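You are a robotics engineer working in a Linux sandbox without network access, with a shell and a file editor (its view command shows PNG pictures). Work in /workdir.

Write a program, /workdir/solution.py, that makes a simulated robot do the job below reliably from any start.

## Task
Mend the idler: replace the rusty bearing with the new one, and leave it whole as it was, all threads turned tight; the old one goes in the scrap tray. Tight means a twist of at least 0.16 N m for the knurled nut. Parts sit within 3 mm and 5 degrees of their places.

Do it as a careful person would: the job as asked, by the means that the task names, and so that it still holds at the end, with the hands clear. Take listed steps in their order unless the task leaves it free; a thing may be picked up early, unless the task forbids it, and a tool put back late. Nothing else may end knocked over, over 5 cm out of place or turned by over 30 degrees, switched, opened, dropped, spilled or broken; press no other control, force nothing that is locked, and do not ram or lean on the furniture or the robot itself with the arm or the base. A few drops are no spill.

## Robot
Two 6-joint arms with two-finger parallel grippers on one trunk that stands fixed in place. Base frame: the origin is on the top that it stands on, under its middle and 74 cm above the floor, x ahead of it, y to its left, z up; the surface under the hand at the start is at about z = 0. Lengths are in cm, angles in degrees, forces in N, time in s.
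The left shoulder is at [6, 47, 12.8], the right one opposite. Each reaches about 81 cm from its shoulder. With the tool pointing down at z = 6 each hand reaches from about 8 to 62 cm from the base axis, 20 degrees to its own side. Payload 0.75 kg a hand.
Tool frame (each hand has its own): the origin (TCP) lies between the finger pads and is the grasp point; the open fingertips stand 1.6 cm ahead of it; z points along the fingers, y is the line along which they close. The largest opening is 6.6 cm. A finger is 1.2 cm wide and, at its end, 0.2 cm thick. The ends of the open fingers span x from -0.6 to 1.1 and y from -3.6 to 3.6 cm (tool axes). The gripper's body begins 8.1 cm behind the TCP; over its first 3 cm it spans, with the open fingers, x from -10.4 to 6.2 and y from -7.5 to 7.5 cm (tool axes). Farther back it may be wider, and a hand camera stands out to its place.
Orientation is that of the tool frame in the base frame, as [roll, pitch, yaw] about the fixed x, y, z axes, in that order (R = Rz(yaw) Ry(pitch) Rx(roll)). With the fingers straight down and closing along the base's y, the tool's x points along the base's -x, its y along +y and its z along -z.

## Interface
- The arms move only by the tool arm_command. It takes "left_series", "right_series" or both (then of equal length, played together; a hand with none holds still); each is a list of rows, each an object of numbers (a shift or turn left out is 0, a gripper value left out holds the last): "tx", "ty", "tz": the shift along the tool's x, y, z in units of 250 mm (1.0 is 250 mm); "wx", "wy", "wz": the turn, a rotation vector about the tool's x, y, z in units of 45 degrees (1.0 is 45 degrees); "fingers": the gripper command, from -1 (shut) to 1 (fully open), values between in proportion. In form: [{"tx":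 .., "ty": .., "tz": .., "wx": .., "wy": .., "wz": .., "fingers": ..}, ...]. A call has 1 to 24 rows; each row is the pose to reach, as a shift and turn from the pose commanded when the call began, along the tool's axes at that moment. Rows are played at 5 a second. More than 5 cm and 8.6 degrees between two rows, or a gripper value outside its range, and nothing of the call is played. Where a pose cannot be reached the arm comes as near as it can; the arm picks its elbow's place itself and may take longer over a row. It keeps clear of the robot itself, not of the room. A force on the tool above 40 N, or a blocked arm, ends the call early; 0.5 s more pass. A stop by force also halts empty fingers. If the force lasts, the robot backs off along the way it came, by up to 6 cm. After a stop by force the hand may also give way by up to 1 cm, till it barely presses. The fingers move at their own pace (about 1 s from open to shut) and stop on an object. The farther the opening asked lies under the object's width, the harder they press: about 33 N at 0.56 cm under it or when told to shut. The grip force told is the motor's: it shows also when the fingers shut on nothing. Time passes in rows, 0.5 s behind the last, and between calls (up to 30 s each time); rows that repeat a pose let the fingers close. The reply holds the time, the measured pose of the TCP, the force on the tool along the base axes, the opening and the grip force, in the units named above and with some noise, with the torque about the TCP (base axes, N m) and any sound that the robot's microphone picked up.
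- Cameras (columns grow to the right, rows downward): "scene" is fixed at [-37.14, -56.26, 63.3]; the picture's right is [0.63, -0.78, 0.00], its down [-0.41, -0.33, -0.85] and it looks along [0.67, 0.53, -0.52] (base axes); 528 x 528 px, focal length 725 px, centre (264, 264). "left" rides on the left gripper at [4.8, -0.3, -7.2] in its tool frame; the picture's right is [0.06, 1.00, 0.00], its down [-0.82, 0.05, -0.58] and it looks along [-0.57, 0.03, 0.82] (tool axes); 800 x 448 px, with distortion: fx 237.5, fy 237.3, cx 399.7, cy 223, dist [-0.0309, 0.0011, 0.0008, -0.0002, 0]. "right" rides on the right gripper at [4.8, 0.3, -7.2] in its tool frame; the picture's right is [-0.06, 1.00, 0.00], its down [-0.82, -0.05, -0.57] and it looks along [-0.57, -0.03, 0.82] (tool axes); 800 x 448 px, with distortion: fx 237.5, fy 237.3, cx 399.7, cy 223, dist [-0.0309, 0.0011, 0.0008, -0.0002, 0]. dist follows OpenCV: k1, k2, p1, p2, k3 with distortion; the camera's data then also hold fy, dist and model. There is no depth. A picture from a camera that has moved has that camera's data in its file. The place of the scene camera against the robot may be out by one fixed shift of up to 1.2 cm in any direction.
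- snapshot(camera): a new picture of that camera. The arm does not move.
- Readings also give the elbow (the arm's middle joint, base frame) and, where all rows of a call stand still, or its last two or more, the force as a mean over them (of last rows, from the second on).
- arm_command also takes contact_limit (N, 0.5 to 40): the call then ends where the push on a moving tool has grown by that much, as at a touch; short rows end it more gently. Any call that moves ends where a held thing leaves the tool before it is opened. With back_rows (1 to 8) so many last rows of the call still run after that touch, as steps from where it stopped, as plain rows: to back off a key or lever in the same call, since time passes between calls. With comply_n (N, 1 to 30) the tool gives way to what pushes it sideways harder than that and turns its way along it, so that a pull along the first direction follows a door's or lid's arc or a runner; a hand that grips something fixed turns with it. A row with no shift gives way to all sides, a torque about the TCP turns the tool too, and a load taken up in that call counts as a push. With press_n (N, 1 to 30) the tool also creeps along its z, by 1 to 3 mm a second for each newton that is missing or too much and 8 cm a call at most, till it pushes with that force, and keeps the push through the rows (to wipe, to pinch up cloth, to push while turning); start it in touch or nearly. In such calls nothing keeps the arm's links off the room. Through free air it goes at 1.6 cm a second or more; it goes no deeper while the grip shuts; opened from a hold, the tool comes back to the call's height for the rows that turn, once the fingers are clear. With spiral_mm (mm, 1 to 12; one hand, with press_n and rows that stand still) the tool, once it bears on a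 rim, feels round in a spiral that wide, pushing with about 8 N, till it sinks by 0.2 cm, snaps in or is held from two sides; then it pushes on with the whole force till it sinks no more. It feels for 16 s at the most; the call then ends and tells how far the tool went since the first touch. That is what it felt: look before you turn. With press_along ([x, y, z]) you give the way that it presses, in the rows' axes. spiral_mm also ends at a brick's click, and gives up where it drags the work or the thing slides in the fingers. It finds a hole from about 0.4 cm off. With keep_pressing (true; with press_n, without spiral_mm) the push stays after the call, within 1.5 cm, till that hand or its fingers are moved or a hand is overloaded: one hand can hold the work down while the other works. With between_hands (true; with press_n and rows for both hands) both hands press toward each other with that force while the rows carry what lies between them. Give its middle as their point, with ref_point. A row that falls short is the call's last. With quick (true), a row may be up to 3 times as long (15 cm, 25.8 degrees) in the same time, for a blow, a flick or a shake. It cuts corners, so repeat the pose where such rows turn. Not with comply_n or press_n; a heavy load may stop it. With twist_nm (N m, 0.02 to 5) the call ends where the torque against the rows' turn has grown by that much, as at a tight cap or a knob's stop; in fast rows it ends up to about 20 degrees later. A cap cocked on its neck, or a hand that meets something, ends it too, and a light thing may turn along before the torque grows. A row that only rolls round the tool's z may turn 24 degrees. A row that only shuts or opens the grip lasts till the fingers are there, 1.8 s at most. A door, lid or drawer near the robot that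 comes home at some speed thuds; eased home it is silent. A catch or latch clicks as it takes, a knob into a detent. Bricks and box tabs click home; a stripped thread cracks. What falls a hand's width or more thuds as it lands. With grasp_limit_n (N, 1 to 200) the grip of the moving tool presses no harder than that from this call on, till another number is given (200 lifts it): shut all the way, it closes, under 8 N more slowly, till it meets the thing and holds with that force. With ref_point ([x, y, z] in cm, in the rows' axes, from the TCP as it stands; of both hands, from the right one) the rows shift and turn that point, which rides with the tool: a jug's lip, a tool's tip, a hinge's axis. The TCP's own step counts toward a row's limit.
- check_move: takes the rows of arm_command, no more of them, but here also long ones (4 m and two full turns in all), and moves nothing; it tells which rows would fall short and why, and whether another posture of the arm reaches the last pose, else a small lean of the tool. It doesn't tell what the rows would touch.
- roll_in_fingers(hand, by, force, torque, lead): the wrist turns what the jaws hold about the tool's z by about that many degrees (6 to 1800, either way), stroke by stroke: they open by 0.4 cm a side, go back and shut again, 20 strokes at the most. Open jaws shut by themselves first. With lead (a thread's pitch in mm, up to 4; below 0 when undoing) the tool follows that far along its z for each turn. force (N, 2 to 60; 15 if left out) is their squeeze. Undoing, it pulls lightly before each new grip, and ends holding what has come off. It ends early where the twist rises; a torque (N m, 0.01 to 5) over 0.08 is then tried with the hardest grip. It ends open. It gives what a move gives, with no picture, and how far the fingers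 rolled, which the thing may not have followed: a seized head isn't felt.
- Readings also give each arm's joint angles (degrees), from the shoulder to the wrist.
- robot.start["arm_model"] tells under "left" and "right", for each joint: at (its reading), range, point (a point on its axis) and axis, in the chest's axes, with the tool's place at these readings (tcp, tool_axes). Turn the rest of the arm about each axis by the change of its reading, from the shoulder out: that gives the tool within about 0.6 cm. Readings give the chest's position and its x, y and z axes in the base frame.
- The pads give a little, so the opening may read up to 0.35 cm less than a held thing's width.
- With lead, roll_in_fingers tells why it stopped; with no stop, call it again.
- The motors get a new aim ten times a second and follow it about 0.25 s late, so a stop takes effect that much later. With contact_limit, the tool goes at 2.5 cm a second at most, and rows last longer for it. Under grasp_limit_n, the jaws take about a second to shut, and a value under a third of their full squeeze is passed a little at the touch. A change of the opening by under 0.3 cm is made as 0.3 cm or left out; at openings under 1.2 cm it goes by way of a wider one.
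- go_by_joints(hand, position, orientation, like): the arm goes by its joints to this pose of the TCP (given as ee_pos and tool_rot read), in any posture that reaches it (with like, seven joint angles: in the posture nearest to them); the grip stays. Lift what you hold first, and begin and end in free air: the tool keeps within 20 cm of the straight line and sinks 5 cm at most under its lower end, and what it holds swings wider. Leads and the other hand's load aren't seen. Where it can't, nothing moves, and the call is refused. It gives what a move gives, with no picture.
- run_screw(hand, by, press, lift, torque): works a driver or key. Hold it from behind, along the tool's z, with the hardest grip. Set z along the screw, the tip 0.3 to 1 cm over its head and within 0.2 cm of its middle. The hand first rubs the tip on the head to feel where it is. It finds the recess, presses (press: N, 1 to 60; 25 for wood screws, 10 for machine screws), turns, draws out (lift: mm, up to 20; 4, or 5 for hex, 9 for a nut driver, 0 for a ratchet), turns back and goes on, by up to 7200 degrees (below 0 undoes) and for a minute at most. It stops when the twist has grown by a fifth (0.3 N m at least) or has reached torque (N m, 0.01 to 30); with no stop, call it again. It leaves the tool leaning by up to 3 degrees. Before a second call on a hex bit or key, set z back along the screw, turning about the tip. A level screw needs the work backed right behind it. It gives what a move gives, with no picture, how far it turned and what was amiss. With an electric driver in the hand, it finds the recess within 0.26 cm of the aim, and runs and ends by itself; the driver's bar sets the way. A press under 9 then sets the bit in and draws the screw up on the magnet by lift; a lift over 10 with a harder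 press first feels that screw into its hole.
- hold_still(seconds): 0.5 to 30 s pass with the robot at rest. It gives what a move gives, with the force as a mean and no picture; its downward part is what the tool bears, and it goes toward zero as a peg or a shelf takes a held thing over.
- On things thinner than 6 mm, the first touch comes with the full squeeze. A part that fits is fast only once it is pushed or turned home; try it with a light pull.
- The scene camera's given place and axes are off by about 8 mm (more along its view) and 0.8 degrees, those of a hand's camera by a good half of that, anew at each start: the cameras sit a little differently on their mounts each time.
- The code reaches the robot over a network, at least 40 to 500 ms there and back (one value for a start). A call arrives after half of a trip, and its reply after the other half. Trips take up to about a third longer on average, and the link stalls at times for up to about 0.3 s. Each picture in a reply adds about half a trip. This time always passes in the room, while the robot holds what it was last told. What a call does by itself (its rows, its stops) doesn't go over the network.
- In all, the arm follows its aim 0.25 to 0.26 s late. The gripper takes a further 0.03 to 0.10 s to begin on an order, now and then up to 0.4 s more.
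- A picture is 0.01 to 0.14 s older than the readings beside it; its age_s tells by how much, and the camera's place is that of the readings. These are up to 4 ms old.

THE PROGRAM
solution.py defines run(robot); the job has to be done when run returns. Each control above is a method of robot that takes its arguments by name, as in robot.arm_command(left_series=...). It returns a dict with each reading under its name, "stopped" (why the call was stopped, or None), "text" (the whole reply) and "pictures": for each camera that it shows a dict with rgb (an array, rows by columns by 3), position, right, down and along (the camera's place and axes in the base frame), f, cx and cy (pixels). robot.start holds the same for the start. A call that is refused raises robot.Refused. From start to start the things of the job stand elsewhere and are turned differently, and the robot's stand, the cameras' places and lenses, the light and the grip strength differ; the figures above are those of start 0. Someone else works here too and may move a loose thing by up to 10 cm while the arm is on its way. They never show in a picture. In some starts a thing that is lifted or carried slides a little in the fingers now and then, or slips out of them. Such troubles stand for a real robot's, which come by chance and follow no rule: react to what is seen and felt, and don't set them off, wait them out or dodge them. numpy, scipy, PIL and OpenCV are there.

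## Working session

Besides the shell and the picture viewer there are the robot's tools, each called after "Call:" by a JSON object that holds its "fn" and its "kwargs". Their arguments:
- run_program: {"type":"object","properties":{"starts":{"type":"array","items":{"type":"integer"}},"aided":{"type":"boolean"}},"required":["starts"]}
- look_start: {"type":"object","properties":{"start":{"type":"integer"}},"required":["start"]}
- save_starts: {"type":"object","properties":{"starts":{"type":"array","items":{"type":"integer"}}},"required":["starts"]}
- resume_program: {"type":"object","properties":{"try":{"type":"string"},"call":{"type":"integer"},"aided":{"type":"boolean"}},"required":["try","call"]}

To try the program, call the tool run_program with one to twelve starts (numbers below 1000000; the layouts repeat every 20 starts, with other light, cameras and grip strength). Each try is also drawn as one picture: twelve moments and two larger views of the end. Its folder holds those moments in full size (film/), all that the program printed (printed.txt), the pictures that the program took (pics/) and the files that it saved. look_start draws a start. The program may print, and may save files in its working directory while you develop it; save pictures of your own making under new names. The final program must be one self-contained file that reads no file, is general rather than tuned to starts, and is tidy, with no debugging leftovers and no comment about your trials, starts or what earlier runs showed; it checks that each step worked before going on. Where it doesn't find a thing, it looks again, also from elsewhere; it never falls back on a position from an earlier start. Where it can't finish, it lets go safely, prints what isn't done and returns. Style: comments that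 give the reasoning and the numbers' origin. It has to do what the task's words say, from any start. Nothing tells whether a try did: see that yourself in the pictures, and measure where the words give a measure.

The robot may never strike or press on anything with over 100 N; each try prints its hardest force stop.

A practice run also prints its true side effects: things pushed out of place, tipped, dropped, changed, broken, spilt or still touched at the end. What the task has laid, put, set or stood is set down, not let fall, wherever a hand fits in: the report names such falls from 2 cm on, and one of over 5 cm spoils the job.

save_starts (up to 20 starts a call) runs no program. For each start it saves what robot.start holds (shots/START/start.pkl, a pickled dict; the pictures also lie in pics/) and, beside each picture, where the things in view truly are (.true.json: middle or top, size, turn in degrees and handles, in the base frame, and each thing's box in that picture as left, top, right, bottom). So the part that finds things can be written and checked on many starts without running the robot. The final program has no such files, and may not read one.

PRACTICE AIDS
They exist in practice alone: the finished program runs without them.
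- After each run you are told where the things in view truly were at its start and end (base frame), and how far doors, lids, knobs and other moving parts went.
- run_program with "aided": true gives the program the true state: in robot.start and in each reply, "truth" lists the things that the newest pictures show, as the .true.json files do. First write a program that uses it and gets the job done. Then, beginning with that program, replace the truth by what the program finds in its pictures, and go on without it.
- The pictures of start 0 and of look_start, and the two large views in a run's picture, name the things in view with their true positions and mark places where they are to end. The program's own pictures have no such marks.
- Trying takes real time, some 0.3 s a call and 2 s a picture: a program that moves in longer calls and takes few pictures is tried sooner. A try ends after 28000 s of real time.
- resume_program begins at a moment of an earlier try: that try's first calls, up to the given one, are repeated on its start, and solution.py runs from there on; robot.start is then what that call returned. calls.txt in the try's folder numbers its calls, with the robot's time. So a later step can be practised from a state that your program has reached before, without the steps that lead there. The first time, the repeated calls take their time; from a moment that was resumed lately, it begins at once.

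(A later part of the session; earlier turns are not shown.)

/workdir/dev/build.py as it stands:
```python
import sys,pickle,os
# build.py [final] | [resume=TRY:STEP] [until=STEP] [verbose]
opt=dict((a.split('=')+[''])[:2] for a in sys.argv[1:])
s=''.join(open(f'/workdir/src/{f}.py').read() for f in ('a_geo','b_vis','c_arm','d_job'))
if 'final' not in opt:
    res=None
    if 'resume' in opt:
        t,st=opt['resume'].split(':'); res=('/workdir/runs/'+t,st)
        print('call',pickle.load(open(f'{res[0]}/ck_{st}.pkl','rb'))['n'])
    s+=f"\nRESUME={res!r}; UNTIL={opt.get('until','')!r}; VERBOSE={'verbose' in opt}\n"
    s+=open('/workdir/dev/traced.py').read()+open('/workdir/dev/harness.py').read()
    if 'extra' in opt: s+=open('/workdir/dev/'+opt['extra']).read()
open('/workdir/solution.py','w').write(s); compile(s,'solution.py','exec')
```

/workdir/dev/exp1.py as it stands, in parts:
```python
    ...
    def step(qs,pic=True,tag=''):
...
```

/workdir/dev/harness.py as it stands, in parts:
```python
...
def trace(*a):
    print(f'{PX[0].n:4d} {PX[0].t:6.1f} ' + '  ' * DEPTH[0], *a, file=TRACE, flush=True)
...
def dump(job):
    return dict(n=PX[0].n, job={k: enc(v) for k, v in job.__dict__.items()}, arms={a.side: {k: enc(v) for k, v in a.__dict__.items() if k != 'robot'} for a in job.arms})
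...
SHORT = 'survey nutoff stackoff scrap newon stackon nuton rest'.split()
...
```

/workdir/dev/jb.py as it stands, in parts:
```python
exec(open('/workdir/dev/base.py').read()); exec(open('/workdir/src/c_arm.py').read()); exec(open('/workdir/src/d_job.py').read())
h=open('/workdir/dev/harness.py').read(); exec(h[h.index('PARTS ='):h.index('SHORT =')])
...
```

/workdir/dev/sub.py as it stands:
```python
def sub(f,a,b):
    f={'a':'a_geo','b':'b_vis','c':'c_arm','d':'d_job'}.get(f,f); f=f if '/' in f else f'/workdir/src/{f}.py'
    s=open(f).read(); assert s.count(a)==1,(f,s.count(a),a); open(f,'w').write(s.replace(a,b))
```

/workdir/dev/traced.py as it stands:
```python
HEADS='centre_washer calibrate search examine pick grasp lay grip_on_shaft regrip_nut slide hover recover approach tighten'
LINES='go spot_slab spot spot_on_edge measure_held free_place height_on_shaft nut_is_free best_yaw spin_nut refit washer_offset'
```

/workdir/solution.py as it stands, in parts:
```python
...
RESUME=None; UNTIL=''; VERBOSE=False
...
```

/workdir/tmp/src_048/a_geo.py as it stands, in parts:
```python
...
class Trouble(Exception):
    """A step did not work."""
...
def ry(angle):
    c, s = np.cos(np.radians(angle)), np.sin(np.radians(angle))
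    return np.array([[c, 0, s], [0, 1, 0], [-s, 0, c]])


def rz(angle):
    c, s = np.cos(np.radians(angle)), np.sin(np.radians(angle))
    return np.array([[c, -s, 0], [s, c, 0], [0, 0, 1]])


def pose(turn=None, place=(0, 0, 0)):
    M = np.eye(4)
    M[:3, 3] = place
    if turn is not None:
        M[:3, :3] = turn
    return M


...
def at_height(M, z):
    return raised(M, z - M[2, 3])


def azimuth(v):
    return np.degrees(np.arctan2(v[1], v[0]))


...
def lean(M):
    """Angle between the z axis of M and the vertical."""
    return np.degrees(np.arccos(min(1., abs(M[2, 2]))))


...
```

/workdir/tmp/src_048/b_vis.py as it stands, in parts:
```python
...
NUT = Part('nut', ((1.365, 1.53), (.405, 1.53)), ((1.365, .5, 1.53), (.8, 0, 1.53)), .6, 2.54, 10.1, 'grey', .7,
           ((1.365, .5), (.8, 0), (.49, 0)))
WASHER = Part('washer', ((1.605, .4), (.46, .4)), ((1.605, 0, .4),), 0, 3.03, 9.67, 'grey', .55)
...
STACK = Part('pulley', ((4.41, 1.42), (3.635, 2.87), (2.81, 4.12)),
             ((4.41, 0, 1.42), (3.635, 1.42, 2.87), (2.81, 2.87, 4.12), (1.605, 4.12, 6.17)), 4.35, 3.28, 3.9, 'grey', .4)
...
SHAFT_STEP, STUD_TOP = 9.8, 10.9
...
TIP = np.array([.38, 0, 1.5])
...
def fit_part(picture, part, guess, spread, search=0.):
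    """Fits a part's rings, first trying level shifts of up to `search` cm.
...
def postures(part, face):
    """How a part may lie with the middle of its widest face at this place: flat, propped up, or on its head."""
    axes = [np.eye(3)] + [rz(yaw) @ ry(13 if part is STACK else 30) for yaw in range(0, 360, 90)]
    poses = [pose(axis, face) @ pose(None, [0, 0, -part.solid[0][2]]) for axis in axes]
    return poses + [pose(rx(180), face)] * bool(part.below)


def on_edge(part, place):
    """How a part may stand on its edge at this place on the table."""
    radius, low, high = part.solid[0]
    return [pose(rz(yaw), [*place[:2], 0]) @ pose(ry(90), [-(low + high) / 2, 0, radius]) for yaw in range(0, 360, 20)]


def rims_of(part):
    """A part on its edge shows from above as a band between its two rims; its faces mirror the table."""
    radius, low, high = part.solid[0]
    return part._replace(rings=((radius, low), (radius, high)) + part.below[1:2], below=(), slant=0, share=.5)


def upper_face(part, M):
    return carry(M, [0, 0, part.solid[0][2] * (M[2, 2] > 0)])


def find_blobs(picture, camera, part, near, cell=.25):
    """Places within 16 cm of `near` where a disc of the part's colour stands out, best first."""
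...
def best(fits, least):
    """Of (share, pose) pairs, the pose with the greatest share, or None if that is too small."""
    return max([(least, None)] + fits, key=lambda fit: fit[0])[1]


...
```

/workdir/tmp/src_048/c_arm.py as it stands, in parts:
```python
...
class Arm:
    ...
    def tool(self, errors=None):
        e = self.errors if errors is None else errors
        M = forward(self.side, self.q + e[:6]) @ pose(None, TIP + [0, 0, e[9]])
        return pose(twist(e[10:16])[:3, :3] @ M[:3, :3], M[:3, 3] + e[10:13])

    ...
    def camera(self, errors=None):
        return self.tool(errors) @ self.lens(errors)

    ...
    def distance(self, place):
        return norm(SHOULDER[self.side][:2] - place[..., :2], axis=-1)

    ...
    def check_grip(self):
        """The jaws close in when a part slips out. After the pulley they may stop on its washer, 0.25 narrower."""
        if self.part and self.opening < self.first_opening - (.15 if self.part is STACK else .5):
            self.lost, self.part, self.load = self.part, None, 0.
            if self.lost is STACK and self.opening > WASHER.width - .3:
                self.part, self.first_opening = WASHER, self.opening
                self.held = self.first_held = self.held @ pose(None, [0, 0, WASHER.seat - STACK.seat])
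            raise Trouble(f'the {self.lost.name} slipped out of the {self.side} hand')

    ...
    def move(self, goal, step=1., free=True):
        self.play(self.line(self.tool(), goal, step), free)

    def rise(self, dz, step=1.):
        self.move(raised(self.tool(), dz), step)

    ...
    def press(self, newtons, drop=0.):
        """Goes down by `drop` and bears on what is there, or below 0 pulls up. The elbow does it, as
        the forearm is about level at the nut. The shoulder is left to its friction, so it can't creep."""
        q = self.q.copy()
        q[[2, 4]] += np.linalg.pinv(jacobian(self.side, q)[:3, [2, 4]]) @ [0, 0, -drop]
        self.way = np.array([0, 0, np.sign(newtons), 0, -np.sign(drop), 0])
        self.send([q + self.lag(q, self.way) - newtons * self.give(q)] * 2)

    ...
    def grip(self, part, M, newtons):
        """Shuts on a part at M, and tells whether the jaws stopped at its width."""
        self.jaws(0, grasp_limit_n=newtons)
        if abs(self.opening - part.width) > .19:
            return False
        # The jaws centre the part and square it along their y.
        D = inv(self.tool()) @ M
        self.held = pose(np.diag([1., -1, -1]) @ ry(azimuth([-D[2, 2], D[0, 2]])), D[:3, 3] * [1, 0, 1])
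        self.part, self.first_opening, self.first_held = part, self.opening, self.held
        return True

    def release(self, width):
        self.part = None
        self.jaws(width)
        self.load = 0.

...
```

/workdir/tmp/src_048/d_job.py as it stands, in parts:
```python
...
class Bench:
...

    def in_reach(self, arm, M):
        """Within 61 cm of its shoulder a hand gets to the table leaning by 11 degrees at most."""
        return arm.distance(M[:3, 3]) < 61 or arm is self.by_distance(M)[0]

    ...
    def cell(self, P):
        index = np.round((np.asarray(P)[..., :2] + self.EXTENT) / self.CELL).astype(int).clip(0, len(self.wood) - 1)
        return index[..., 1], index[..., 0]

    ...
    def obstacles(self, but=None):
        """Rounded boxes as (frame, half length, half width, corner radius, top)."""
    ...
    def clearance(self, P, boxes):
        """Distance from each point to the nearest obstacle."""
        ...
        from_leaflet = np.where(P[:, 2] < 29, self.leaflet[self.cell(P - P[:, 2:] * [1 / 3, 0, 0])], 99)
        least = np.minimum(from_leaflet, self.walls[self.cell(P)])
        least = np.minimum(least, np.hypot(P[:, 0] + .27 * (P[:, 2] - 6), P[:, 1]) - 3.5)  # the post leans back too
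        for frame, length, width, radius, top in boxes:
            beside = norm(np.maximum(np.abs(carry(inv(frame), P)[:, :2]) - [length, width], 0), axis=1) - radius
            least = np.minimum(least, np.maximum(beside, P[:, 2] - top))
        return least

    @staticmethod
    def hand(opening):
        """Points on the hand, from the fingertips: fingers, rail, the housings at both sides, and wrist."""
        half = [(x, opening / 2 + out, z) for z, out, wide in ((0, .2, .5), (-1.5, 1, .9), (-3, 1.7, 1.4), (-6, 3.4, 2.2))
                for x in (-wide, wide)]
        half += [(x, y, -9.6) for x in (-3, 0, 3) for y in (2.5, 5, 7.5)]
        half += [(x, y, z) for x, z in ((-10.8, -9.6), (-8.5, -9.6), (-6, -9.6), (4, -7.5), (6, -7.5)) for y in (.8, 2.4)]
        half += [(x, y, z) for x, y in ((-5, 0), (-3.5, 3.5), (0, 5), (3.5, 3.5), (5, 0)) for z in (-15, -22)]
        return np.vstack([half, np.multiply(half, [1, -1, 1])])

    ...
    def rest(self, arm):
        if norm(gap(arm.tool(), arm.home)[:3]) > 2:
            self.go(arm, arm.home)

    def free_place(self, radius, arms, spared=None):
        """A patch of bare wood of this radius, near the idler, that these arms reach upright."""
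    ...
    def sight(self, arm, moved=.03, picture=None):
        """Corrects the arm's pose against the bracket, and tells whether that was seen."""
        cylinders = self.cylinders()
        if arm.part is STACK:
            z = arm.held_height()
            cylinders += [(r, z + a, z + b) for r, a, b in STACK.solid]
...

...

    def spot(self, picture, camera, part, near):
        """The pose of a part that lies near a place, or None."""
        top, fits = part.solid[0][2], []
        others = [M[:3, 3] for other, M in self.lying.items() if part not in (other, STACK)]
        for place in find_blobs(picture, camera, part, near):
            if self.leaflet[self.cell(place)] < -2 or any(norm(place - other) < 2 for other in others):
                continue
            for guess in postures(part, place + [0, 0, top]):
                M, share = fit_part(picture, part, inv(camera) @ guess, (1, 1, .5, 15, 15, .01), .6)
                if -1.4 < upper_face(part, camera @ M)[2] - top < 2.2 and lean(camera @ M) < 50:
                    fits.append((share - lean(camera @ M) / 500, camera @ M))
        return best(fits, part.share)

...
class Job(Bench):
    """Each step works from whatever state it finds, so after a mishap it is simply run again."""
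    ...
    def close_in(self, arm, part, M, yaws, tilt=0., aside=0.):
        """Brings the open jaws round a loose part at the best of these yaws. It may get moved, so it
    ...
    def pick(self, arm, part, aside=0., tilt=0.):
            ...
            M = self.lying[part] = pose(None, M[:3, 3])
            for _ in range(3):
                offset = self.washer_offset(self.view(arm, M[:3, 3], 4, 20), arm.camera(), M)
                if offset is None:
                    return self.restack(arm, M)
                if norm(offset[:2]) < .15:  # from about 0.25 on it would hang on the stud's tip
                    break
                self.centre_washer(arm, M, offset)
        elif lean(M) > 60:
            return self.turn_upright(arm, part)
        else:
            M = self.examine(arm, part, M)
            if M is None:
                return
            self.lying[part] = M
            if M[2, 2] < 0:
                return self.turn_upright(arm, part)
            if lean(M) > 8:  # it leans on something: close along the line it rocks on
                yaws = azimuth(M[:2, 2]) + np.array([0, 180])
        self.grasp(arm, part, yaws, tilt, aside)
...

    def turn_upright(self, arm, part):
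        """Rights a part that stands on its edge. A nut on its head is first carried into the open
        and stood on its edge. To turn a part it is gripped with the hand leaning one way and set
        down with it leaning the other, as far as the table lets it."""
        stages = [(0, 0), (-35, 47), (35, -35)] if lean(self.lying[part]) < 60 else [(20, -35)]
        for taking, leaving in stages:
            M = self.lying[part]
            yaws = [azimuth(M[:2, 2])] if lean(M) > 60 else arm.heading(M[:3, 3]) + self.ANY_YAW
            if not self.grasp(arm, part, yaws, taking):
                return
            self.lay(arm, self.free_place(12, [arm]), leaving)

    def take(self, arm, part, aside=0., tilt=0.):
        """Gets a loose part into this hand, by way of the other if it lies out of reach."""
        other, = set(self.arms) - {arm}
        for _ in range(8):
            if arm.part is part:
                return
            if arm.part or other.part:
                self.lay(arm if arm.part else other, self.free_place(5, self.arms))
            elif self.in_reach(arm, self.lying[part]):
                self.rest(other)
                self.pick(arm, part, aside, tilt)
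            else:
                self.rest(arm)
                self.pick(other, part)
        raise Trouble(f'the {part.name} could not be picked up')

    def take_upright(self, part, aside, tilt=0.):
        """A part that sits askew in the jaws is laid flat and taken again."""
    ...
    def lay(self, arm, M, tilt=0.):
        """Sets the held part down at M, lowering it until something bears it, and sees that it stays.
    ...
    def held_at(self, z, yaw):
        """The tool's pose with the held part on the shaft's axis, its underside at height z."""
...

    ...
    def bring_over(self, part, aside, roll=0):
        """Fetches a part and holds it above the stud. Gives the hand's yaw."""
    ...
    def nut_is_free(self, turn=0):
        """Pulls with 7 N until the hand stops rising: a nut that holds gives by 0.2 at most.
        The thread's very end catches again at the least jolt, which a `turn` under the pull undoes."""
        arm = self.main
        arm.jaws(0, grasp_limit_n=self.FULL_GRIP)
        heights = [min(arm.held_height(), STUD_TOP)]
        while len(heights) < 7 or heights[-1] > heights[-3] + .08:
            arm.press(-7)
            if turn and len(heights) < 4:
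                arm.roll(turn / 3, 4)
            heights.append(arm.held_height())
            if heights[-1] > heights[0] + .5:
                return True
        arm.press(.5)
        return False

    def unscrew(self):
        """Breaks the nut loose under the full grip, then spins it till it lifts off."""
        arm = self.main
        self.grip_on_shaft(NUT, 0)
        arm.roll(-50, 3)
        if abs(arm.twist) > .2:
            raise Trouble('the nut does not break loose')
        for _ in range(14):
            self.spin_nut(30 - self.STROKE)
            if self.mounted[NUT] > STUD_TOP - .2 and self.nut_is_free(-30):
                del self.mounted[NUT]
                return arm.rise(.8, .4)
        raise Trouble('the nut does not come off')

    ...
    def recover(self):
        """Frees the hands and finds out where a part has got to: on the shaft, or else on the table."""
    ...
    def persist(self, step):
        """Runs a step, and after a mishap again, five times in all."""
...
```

View /workdir/tmp/a.png

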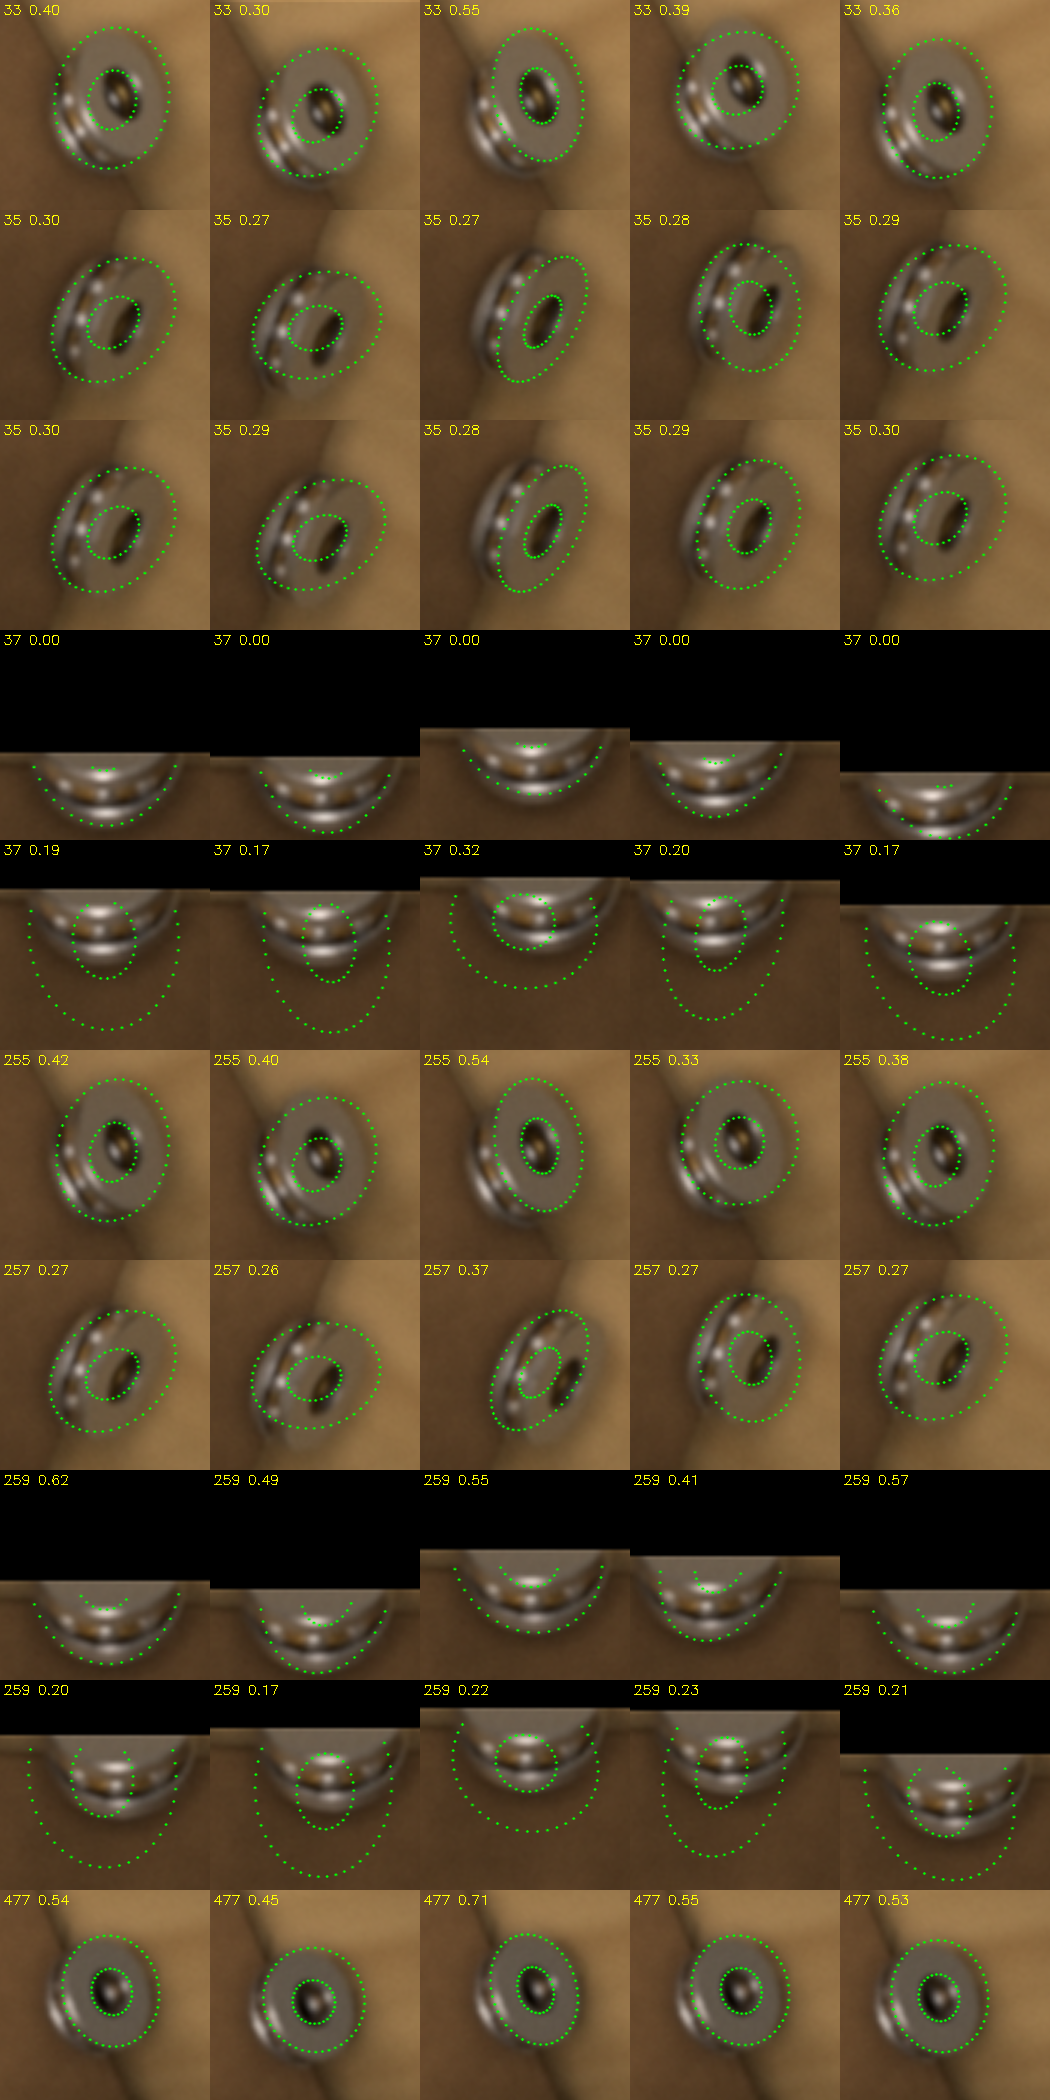

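```bash
cd /workdir && python3 - <<'E'
exec(open('/workdir/dev/sub.py').read())
s=open('src/d_job.py').read()
a=s.index("    def spot(self, picture, camera, part, near):"); b=s.index("    @staticmethod\n    def refit")
new='''    def suspects(self, picture, camera, part, near):
        """Where a picture shows the part's colour, with nothing known there or in the line of sight."""
        others = [M[:3, 3] for other, M in self.lying.items() if part not in (other, STACK)]
        return [place for place in find_blobs(picture, camera, part, near)
                if all(norm(place - other) > 2 for other in others)
                and self.clearance(np.linspace(place + [0, 0, 1], camera[:3, 3], 12)[1:], self.obstacles(part)).min() > -1]

    @staticmethod
    def spot(picture, camera, part, places):
        """The pose of a part that lies at one of these places, or None."""
        top, fits = part.solid[0][2], []
        for place in places:
            for guess in postures(part, place + [0, 0, top]):
                M, share = fit_part(picture, part, inv(camera) @ guess, (1, 1, .5, 15, 15, .01), .6)
                if -1.4 < upper_face(part, camera @ M)[2] - top < 2.2 and lean(camera @ M) < 50:
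                    fits.append((share - lean(camera @ M) / 500, camera @ M))
        return best(fits, part.share)

    @staticmethod
    def spot_on_edge(views, part, place):
        """The pose of a part that stands on its edge at a place, or None.
        Many straight edges would fit it in one picture, so it has to suit them all."""
        def fit(picture, camera, guess, turn, search):
            M, share = fit_part(picture, rims_of(part), inv(camera) @ guess, (.1, 1, 1, turn, 1, .01), search)
            return share, camera @ M

        options = [max((fit(*view, guess, 15, 1.2) for guess in on_edge(part, place)), key=lambda found: found[0])[1]
                   for view in views]
        return best([(np.mean([fit(*view, M, 2, .5)[0] for view in views]), M) for M in options], .35)

    def inspect(self, arm, part, place):
        """Looks closely, from up to three sides, at something that may be the part. Gives its pose or None."""
        views = []
        for swing in 0, 50, -50:
            views.append((self.view(arm, place, 6, 19, swing), arm.camera()))
            places = [other for other in self.suspects(*views[-1], part, place) if norm(other - place) < 3]
            M = self.spot(*views[-1], part, places)
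            if M is not None or not (places or swing):
                return M
            place = (places + [place])[0]
        return self.spot_on_edge(views, part, place)

    def sweep(self, arm, part, near):
        """Looks for a part at a place, then from there outward all over the arm's reach. Gives its pose or None."""
        def viewable(place):
            on_table = self.leaflet[self.cell(place)] > -3 and self.walls[self.cell(place)] > 0
            return on_table and arm.distance(place) > 14 and self.in_reach(arm, pose(None, place))

        grid = [np.array([x, y, 0]) for x in range(7, 60, 14) for y in range(-63, 64, 14)]  # a picture spans 19 cm
        inspected = []
        for place in filter(viewable, [near] + sorted(grid, key=lambda place: norm(place - near))):
            view = self.view(arm, place, 6, 24 if place is near else 32), arm.camera()
            suspects = self.suspects(*view, part, place)
            M = self.spot(*view, part, suspects)
            for suspect in filter(viewable, suspects):
                if M is None and all(norm(suspect - other) > 3 for other in inspected):
                    M = self.inspect(arm, part, suspect)
                    inspected.append(suspect)
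            if M is not None:
                return M

    def search(self, arm, part, near):
        """Finds a part that should lie near a place. It may have rolled to where only the other hand sees it."""
        M = self.sweep(arm, part, near)
        if M is None:
            self.rest(arm)
            M = self.sweep(self.other(arm), part, near)
            self.rest(self.other(arm))
        if M is None:
            raise Trouble(f'the {part.name} was not found')
        self.lying[part] = M
        return M

'''
open('src/d_job.py','w').write(s[:a]+new+s[b:])
sub('d','''    def in_reach(self, arm, M):''','''    def other(self, arm):
        return self.arms[arm is self.arms[0]]

    def in_reach(self, arm, M):''')
sub('d',"        other, = set(self.arms) - {arm}\n","        other = self.other(arm)\n")
sub('d','''        elif lean(M) > 60:
            return self.turn_upright(arm, part)
''','''        elif lean(M) > 60:
            in_the_open = self.clearance(at_height(M, 0)[None, :3, 3], self.obstacles(part)) > 7
            return self.turn_upright(arm, part) if in_the_open else self.carry_clear(arm, part, tilt)
''')
sub('d','''    def turn_upright(self, arm, part):''','''    def carry_clear(self, arm, part, tilt):
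        """Takes a part that has rolled up to something by its faces, and stands it in the open."""
        M, edgewise = self.lying[part], rims_of(part)._replace(width=part.solid[0][2] - .17)
        M = self.close_in(arm, edgewise, M, azimuth(M[:2, 2]) + np.array([-90, 90]), tilt)
        if M is None or not arm.grip(edgewise, M, self.FULL_GRIP):
            arm.release(3)
            return arm.rise(4)
        arm.hold(part, inv(arm.tool()) @ M)
        del self.lying[part]
        arm.rise(2, .5)
        self.lay(arm, self.free_place(12, [arm]), tilt)

    def turn_upright(self, arm, part):''')
sub('c','''        self.held = pose(np.diag([1., -1, -1]) @ ry(azimuth([-D[2, 2], D[0, 2]])), D[:3, 3] * [1, 0, 1])
        self.part, self.first_opening, self.first_held = part, self.opening, self.held
        return True
''','''        self.hold(part, pose(np.diag([1., -1, -1]) @ ry(azimuth([-D[2, 2], D[0, 2]])), D[:3, 3] * [1, 0, 1]))
        return True

    def hold(self, part, held):
        self.part, self.held, self.first_held, self.first_opening = part, held, held, self.opening
''')
sub('c','''                self.part, self.first_opening = WASHER, self.opening
                self.held = self.first_held = self.held @ pose(None, [0, 0, WASHER.seat - STACK.seat])
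''','''                self.hold(WASHER, self.held @ pose(None, [0, 0, WASHER.seat - STACK.seat]))
''')
E
grep -n "self.obstacles(part)\|part is not but" src/d_job.py; cat dev/t55.py; sed -n 1,140p src/a_geo.py
```

```text
72:            if part is not but:
262:                and self.clearance(np.linspace(place + [0, 0, 1], camera[:3, 3], 12)[1:], self.obstacles(part)).min() > -1]
416:        boxes, P = self.obstacles(part), self.hand(opening)
485:            in_the_open = self.clearance(at_height(M, 0)[None, :3, 3], self.obstacles(part)) > 7
exec(open('/workdir/dev/base.py').read())
import re
rows=[]
for d in sorted(sum([glob.glob(f'/workdir/runs/{b}_*') for b in sys.argv[1:]],[])):
    r=d.split('/')[-1]
    try: C={c['n']:c for c in load(r)['calls']}
    except: continue
    prev=0; step=''
    for l in open(d+'/trace.txt'):
        m=re.match(r' *(\d+) ',l)
        if not m: continue
        n=int(m[1])
        if '=====' in l: step=l.split()[-1]
        if 'nut_is_free()' in l:
            z=[forward(C[k]['side'],C[k]['q'])[:3,3] for k in range(prev+1,n+1) if k in C]
            if len(z)<2: print("skip",r,l[:60]); continue
            z=np.array(z)-z[0]
            res='True' in l.split('tip')[0]
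            if not res: z=z[:-1]
            rows.append((step,res,r,n,z[1:,2],norm(z[-1,:2])))
        if "SOUND" not in l and "STOPPED" not in l: prev=n
for step in 'nutoff','nuton':
    for res in True,False:
        R=[x for x in rows if x[0]==step and x[1]==res]
        print(step,res,len(R))
        R.sort(key=lambda x:-len(x[4])*10-x[4][-1]*(1-2*res))
        for x in R[:14]: print('  ',x[2],x[3],x[4],round(x[5],2))
"""Mend the idler: nut off, pulley stack off, swap the bearing, stack on, nut tight.

The joints are soft and their readings are some degrees out, while the parts fit
the shaft to a fraction of a millimetre. So each arm calibrates itself on the
bracket's plate, seen by its hand camera, and measures every part it holds with
that same camera. Lengths are in cm, angles in degrees, poses are 4 x 4 matrices.
"""
from collections import namedtuple
from contextlib import suppress
from itertools import product

import cv2
import numpy as np
from numpy.linalg import inv, norm
from scipy.ndimage import distance_transform_edt, gaussian_filter1d
from scipy.spatial.transform import Rotation


class Trouble(Exception):
    """A step did not work."""


# ------------------------------------------------------------------ geometry

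def rx(angle):
    c, s = np.cos(np.radians(angle)), np.sin(np.radians(angle))
    return np.array([[1, 0, 0], [0, c, -s], [0, s, c]])


def ry(angle):
    c, s = np.cos(np.radians(angle)), np.sin(np.radians(angle))
    return np.array([[c, 0, s], [0, 1, 0], [-s, 0, c]])


def rz(angle):
    c, s = np.cos(np.radians(angle)), np.sin(np.radians(angle))
    return np.array([[c, -s, 0], [s, c, 0], [0, 0, 1]])


def pose(turn=None, place=(0, 0, 0)):
    M = np.eye(4)
    M[:3, 3] = place
    if turn is not None:
        M[:3, :3] = turn
    return M


def rotvec(M):
    return Rotation.from_matrix(M[:3, :3]).as_rotvec(degrees=True)


def twist(x):
    """The pose made of a shift x[:3] and a rotation vector x[3:]."""
    return pose(Rotation.from_rotvec(x[3:], degrees=True).as_matrix(), x[:3])


def gap(A, B):
    """Shift and rotation vector from A to B, in A's axes."""
    D = inv(A) @ B
    return np.r_[D[:3, 3], rotvec(D)]


def carry(M, points):
    return np.asarray(points, float) @ M[:3, :3].T + M[:3, 3]


def raised(M, dz):
    return pose(None, [0, 0, dz]) @ M


def at_height(M, z):
    return raised(M, z - M[2, 3])


def azimuth(v):
    return np.degrees(np.arctan2(v[1], v[0]))


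def wrap(angle):
    return (angle + 180) % 360 - 180


def lean(M):
    """Angle between the z axis of M and the vertical."""
    return np.degrees(np.arccos(min(1., abs(M[2, 2]))))


def pointing_down(yaw, tilt=0.):
    """Tool axes: the hand camera toward `yaw`, the fingers tilted away from it."""
    return rz(yaw) @ np.diag([1., -1, -1]) @ ry(-tilt)


# ---------------------------------------------------------------- kinematics
# Link lengths are those of robot.start["arm_model"]. The upper arm has a kink.

SHOULDER = {'left': np.array([6, 47, 12.8]), 'right': np.array([6, -47, 12.8])}
UPPER_ARM, KINK, FOREARM, HAND = 30.585, 11.227, 30.0, 19.98
ROLL_LIMIT = 166  # the wrist rolls to 170 either way


def links(side, q):
    frames = [pose(rz(q[0]), SHOULDER[side])]
    for step in (pose(ry(q[1])), pose(ry(q[2]), ry(KINK) @ [0, 0, UPPER_ARM]), pose(rz(q[3])),
                 pose(ry(q[4]), [0, 0, FOREARM]), pose(rz(q[5]), [0, 0, HAND])):
        frames.append(frames[-1] @ step)
    return frames


def forward(side, q):
    return links(side, q)[-1]


def jacobian(side, q):
    """Shift and turn of the TCP in base axes for one degree of each joint."""
    frames = links(side, q)
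    J = np.zeros((6, 6))
    for i, (F, k) in enumerate(zip(frames, (2, 1, 1, 2, 1, 2))):
        J[:, i] = np.r_[np.radians(np.cross(F[:3, k], frames[-1][:3, 3] - F[:3, 3])), F[:3, k]]
    return J


def backward(side, M):
    """Joint angles, elbow up, that put the TCP at M."""
    wrist = M[:3, 3] - HAND * M[:3, 2] - SHOULDER[side]
    d = norm(wrist)

    def corner(a, b, opposite):
        return np.degrees(np.arccos(np.clip((a * a + b * b - opposite ** 2) / (2 * a * b), -1, 1)))

    q0 = azimuth(wrist)
    q1 = azimuth([wrist[2], norm(wrist[:2])]) - corner(UPPER_ARM, d, FOREARM) - KINK
    q2 = 180 - corner(UPPER_ARM, FOREARM, d) + KINK
    W = (rz(q0) @ ry(q1 + q2)).T @ M[:3, :3]
    return np.array([q0, q1, q2, azimuth(W[:, 2]), np.degrees(np.arccos(W[2, 2])),
                     azimuth([-W[2, 0], W[2, 1]])])


def read_pose(reply, side):
    turn = Rotation.from_euler('xyz', reply[side + '_tool_rot'], degrees=True)
    return pose(turn.as_matrix(), reply[side + '_ee_pos'])
```

```bash
cd /workdir && python3 - <<'E'
exec(open('/workdir/dev/sub.py').read())
sub('d',"            arm.press(-7)\n","            arm.press(-2, -.2)  # the elbow's spring adds 25 N per cm\n")
sub('d',"                return arm.rise(.8, .4)\n","                return arm.move(self.held_at(STUD_TOP + 1.4, azimuth(arm.tool()[:2, 0])), .4)\n")
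E
cat > dev/exp18.py <<'E'

def steps(self):
    def again():
        self.take_upright(NUT, TIP[0]-.05)
    def cycles():
        a=self.main
        if NUT in self.mounted: self.unscrew()
        for k in K:
            self.persist(lambda: self.bring_over(NUT, TIP[0]-.05))
            r=RNG.uniform(.6,5)
            a.move(pose(None, rz(RNG.uniform(0,360))@[r,0,0]) @ a.tool())
            a.release(4); a.lost=NUT
            P=PX[0]; P.hold_still(seconds=4); P.truth.pop('knurled nut',0); P.snapshot(camera='scene'); t=P.truth.get('knurled nut')
            pickle.dump(dump(self), open(f'ck_drop{k}.pkl', 'wb'))
            trace('===== drop',k); print(f'| d{k}@{P.n}', t and (t['centre'],t['tilt']), end=' ')
            try:
                with suppress(Trouble): self.recover()
                self.persist(again)
            except Trouble: print('LOST'); return
    def cont():
        with suppress(Trouble): self.recover()
        self.persist(again)
    return [('a',self.survey),('b',cont if RESUME else cycles)]
K=iter(range(6)); RNG=np.random.default_rng()
Job.steps=steps
if RESUME: SHORT[1]=RESUME[1]
_pe=Job.persist
def pe(self, step):
    if step.__name__=='cont': return step()
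    if step.__name__!='again': return _pe(self, step)
    try: return step()
    except Trouble: self.recover(); return step()
Job.persist=pe
E
sed -i "s/HEADS='centre_washer/HEADS='inspect sweep carry_clear turn_upright centre_washer/" dev/traced.py
python3 dev/build.py extra=exp18.py
```

```text
(no output)
```

Call:
{"fn": "run_program", "kwargs": {"starts": [178,191,194,182,189,195,192,197], "aided": true}}

```text
start 178: the program ran to its end; ended at 1094 s after 597 calls; force stops 0; side effects: none; picture: runs/049_start178/film.png
truly, at the start (base frame, cm): idler bracket middle [24.7, -1.2, 5.5], turned -115.0 degrees; new bearing middle [25.1, 44.0, 1.3], turned 8.0 degrees; step pulley middle [24.7, -1.2, 6.4], turned -115.0 degrees; flanged bush middle [24.7, -1.2, 8.4], turned -115.0 degrees; end washer middle [24.7, -1.2, 9.9], turned -115.0 degrees; knurled nut middle [24.7, -1.2, 10.9], turned -115.0 degrees; scrap top [31.1, -24.5, 0.4], turned -75.0 degrees; pulley leaflet middle [49.3, 0.0, 13.3], turned -86.0 degrees; scrap tray middle [31.1, -24.5, 1.3], turned -75.0 degrees; spares board middle [28.6, 37.5, 0.8], turned -69.0 degrees
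truly, at the end (base frame, cm): 
survey@0 nutoff@36 | d0@135 ([37.8, -5.3, 0.8], 180) | d1@275 ([15.7, -12.4, 0.8], 180) | d2@409 None [537: the right arm cannot reach [ 37. -42.  44.]] [597: the right arm cannot reach [ 37. -42.  44.]] LOST
DONE 597 1093.3 right wall 1773 cpu 23

start 191: the program ran to its end; ended at 1469 s after 814 calls; force stops 0; side effects: none; picture: runs/049_start191/film.png
truly, at the start (base frame, cm): idler bracket middle [23.7, 5.9, 5.5], turned -80.0 degrees; new bearing middle [36.2, 37.6, 1.5], turned 79.0 degrees; step pulley middle [23.7, 5.9, 6.4], turned -80.0 degrees; flanged bush middle [23.7, 5.9, 8.4], turned -80.0 degrees; end washer middle [23.7, 5.9, 9.9], turned -80.0 degrees; knurled nut middle [23.7, 5.9, 10.9], turned -80.0 degrees; scrap top [37.9, -28.4, 0.4], turned -99.0 degrees; pulley leaflet middle [54.4, 17.0, 13.3], turned -89.0 degrees; scrap tray middle [37.9, -28.4, 1.3], turned -99.0 degrees; spares board middle [33.9, 34.7, 0.8], turned -88.0 degrees
truly, at the end (base frame, cm): 
survey@0 nutoff@32 | d0@120 ([21.0, -13.2, 0.8], 0) [194: the nut slipped out of the left hand] | d1@279 ([17.8, 21.2, 0.8], 180) [343: the nut slipped out of the left hand] | d2@474 None [677: the nut could not be picked up] [814: the nut could not be picked up] LOST
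DONE 814 1469.5 left wall 2144 cpu 41

start 194: the program ran to its end; ended at 1223 s after 608 calls; force stops 12, the hardest at 59 N; side effects: none; picture: runs/049_start194/film.png
truly, at the start (base frame, cm): idler bracket middle [12.7, 17.8, 5.5], turned -93.0 degrees; new bearing middle [26.8, 27.8, 1.5], turned 9.0 degrees; step pulley middle [12.7, 17.8, 6.4], turned -93.0 degrees; end washer middle [12.7, 17.8, 9.9], turned -93.0 degrees; knurled nut middle [12.7, 17.8, 10.9], turned -93.0 degrees; scrap top [16.7, -29.8, 0.4], turned -92.0 degrees; spares board middle [26.6, 35.3, 0.8], turned -117.0 degrees; scrap tray middle [16.7, -29.8, 1.3], turned -92.0 degrees
truly, at the end (base frame, cm): idler bracket middle [12.7, 17.8, 5.5], turned -93.0 degrees; new bearing middle [26.8, 27.8, 1.5], turned 9.0 degrees; step pulley middle [12.7, 17.8, 6.4], turned -93.0 degrees; end washer middle [12.6, 17.8, 9.9], turned -94.0 degrees; knurled nut middle [18.2, 29.9, 1.3], turned 55.0 degrees; scrap top [16.7, -29.8, 0.4], turned -92.0 degrees; spares board middle [26.7, 35.3, 0.8], turned -117.0 degrees
survey@0 nutoff@32 | d0@121 ([27.2, 10.8, 0.8], 0) | d1@208 ([7.2, 31.3, 0.8], 180) | d2@369 ([18.2, 29.9, 1.3], 90) [603: the right arm did not get to [ 24. -43.  44.]] [608: the right arm cannot reach [ 33. -28.  44.]] LOST
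DONE 608 1223.3 left wall 1959 cpu 27

start 182: the program ran to its end; ended at 1034 s after 525 calls; force stops 1, the hardest at 41 N; side effects: id pulley is still touched; picture: runs/049_start182/film.png
truly, at the start (base frame, cm): idler bracket middle [19.1, -6.1, 5.5], turned -112.0 degrees; new bearing middle [27.9, 32.7, 1.5], turned 116.0 degrees; step pulley middle [19.1, -6.1, 6.4], turned -112.0 degrees; end washer middle [19.1, -6.1, 9.9], turned -112.0 degrees; knurled nut middle [19.1, -6.1, 10.9], turned -112.0 degrees; scrap top [23.8, -25.4, 0.4], turned -63.0 degrees; spares board middle [27.3, 38.4, 0.8], turned -67.0 degrees; scrap tray middle [23.8, -25.4, 1.3], turned -63.0 degrees
truly, at the end (base frame, cm): idler bracket middle [19.1, -6.0, 5.5], turned -112.0 degrees; new bearing middle [27.9, 32.7, 1.5], turned 116.0 degrees; step pulley middle [19.1, -6.0, 6.4], turned -111.0 degrees; flanged bush middle [19.1, -6.1, 8.4], turned -111.0 degrees; end washer middle [19.1, -6.1, 9.9], turned -110.0 degrees; knurled nut middle [-8.6, -6.6, 0.8], turned 126.0 degrees; scrap top [23.8, -25.4, 0.4], turned -63.0 degrees; scrap tray middle [23.8, -25.4, 1.3], turned -63.0 degrees; pulley leaflet middle [47.1, 4.7, 13.3], turned -91.0 degrees; spares board middle [27.3, 38.4, 0.8], turned -67.0 degrees
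survey@0 nutoff@32 | d0@130 ([29.4, -11.9, 0.8], 180) | d1@254 ([-8.6, -6.6, 0.8], 0) [455: the nut could not be picked up] [525: the right arm did not get to [22. -3.  6.]] LOST
DONE 525 1034.1 right wall 1626 cpu 24

start 189: the program ran to its end; ended at 2050 s after 1128 calls; force stops 137, the hardest at 57 N; side effects: none; picture: runs/049_start189/film.png
truly, at the start (base frame, cm): idler bracket middle [27.1, 15.8, 5.5], turned -76.0 degrees; new bearing middle [26.1, 34.3, 1.1], turned 41.0 degrees; step pulley middle [27.1, 15.8, 6.4], turned -76.0 degrees; flanged bush middle [27.1, 15.8, 8.4], turned -76.0 degrees; end washer middle [27.1, 15.8, 9.9], turned -76.0 degrees; knurled nut middle [27.1, 15.8, 10.9], turned -76.0 degrees; scrap top [25.8, -20.1, 0.4], turned -112.0 degrees; pulley leaflet middle [47.0, 11.0, 13.3], turned -93.0 degrees; spares board middle [28.0, 42.4, 0.8], turned -87.0 degrees; scrap tray middle [25.8, -20.1, 1.3], turned -112.0 degrees
truly, at the end (base frame, cm): idler bracket middle [26.3, 16.2, 5.5], turned -76.0 degrees; new bearing middle [26.1, 34.3, 1.1], turned 41.0 degrees; step pulley middle [26.3, 16.2, 6.4], turned -70.0 degrees; flanged bush middle [26.2, 16.2, 8.4], turned -71.0 degrees; end washer middle [26.3, 16.2, 9.9], turned -134.0 degrees; knurled nut middle [34.3, 16.8, 0.8], turned 48.0 degrees; scrap top [25.8, -20.1, 0.4], turned -112.0 degrees; pulley leaflet middle [47.1, 11.0, 13.3], turned -93.0 degrees; spares board middle [28.0, 42.4, 0.8], turned -87.0 degrees; scrap tray middle [25.8, -20.1, 1.3], turned -112.0 degrees
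survey@0 nutoff@33 | d0@118 ([36.8, 12.1, 1.2], 57) | d1@331 ([20.4, 14.0, 0.8], 0) | d2@386 ([34.7, 17.2, 0.8], 0) [768: the nut could not be picked up] [1128: the nut could not be picked up] LOST
DONE 1128 2049.8 left wall 4954 cpu 29

start 195: the program ran to its end; ended at 1385 s after 611 calls; force stops 1, the hardest at 40 N; side effects: none; picture: runs/049_start195/film.png
truly, at the start (base frame, cm): idler bracket middle [14.6, 2.6, 5.5], turned -87.0 degrees; new bearing middle [21.3, 28.9, 1.5], turned -85.0 degrees; step pulley middle [14.6, 2.6, 6.4], turned -87.0 degrees; flanged bush middle [14.6, 2.6, 8.4], turned -87.0 degrees; end washer middle [14.6, 2.6, 9.9], turned -87.0 degrees; knurled nut middle [14.6, 2.6, 10.9], turned -87.0 degrees; scrap top [22.7, -19.7, 0.4], turned -85.0 degrees; pulley leaflet middle [39.7, 12.6, 13.3], turned -94.0 degrees; scrap tray middle [22.7, -19.7, 1.3], turned -85.0 degrees; spares board middle [21.5, 35.7, 0.8], turned -128.0 degrees
truly, at the end (base frame, cm): idler bracket middle [14.6, 2.6, 5.5], turned -87.0 degrees; new bearing middle [21.3, 28.9, 1.5], turned -85.0 degrees; step pulley middle [14.6, 2.6, 6.4], turned -87.0 degrees; flanged bush middle [14.6, 2.6, 8.4], turned -87.0 degrees; end washer middle [14.6, 2.6, 9.9], turned -87.0 degrees; knurled nut middle [12.1, -33.8, 1.3], turned -64.0 degrees; scrap top [22.7, -19.7, 0.4], turned -85.0 degrees; scrap tray middle [22.7, -19.7, 1.3], turned -85.0 degrees
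survey@0 nutoff@32 | d0@115 None | d1@248 None | d2@393 ([12.1, -33.8, 1.3], 90) [560: the left arm did not get to [45. 41. 32.]] [611: the left arm did not get to [-3.  4.  6.]] LOST
DONE 611 1385.0 left wall 2123 cpu 24

start 192: the program ran to its end; ended at 1148 s after 652 calls; force stops 1, the hardest at 40 N; side effects: none; picture: runs/049_start192/film.png
truly, at the start (base frame, cm): idler bracket middle [26.5, 7.8, 5.5], turned -112.0 degrees; new bearing middle [27.2, 28.1, 1.5], turned -140.0 degrees; step pulley middle [26.5, 7.8, 6.4], turned -112.0 degrees; flanged bush middle [26.5, 7.8, 8.4], turned -112.0 degrees; end washer middle [26.5, 7.8, 9.9], turned -112.0 degrees; knurled nut middle [26.5, 7.8, 10.9], turned -112.0 degrees; scrap top [33.7, -26.7, 0.4], turned -75.0 degrees; pulley leaflet middle [50.0, 8.9, 13.3], turned -83.0 degrees; spares board middle [26.8, 31.6, 0.8], turned -95.0 degrees; scrap tray middle [33.7, -26.7, 1.3], turned -75.0 degrees
truly, at the end (base frame, cm): idler bracket middle [26.5, 7.7, 5.5], turned -112.0 degrees; new bearing middle [27.2, 28.1, 1.5], turned -140.0 degrees; step pulley middle [26.5, 7.7, 6.4], turned -112.0 degrees; flanged bush middle [26.5, 7.7, 8.4], turned -112.0 degrees; end washer middle [26.5, 7.7, 9.9], turned -107.0 degrees; knurled nut middle [40.5, -7.3, 0.8], turned -42.0 degrees; scrap top [33.7, -26.7, 0.4], turned -75.0 degrees; scrap tray middle [33.7, -26.7, 1.3], turned -75.0 degrees; spares board middle [26.8, 31.6, 0.8], turned -95.0 degrees
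survey@0 nutoff@32 | d0@135 ([22.0, 2.9, 2.4], 180) | d1@176 ([36.0, 6.7, 0.8], 180) | d2@314 ([4.9, -5.4, 1.3], 90) [404: the left arm did not get to [5. 2. 6.]] | d3@593 ([40.5, -7.3, 0.8], 180) [632: the left arm did not get to [5. 4. 6.]] [652: the left arm did not get to [5. 4. 6.]] LOST
DONE 652 1147.8 left wall 1878 cpu 27

start 197: the program ran to its end; ended at 1368 s after 540 calls; force stops 0; side effects: none; picture: runs/049_start197/film.png
truly, at the start (base frame, cm): idler bracket middle [16.6, 8.7, 5.5], turned -113.0 degrees; new bearing middle [29.5, 28.7, 1.1], turned 31.0 degrees; step pulley middle [16.6, 8.7, 6.4], turned -113.0 degrees; end washer middle [16.6, 8.7, 9.9], turned -113.0 degrees; knurled nut middle [16.6, 8.7, 10.9], turned -113.0 degrees; scrap top [38.2, -28.5, 0.4], turned -85.0 degrees; pulley leaflet middle [52.5, 10.6, 13.3], turned -91.0 degrees; spares board middle [35.2, 31.1, 0.8], turned -86.0 degrees; scrap tray middle [38.2, -28.5, 1.3], turned -85.0 degrees
truly, at the end (base frame, cm): idler bracket middle [16.6, 8.7, 5.5], turned -113.0 degrees; new bearing middle [29.5, 28.7, 1.1], turned 31.0 degrees; step pulley middle [16.6, 8.7, 6.4], turned -113.0 degrees; flanged bush middle [16.6, 8.7, 8.4], turned -113.0 degrees; end washer middle [16.6, 8.7, 9.9], turned -113.0 degrees; knurled nut middle [37.6, -2.7, 1.3], turned -24.0 degrees; scrap top [38.2, -28.5, 0.4], turned -85.0 degrees; spares board middle [35.2, 31.1, 0.8], turned -86.0 degrees; pulley leaflet middle [55.5, 10.2, 13.3], turned -91.0 degrees; scrap tray middle [38.2, -28.5, 1.3], turned -85.0 degrees
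survey@0 nutoff@32 | d0@122 ([37.6, -2.7, 1.3], 90) [445: the nut could not be picked up] [540: the right arm did not get to [ 5. -2.  6.]] LOST
DONE 540 1368.3 left wall 1942 cpu 35
```

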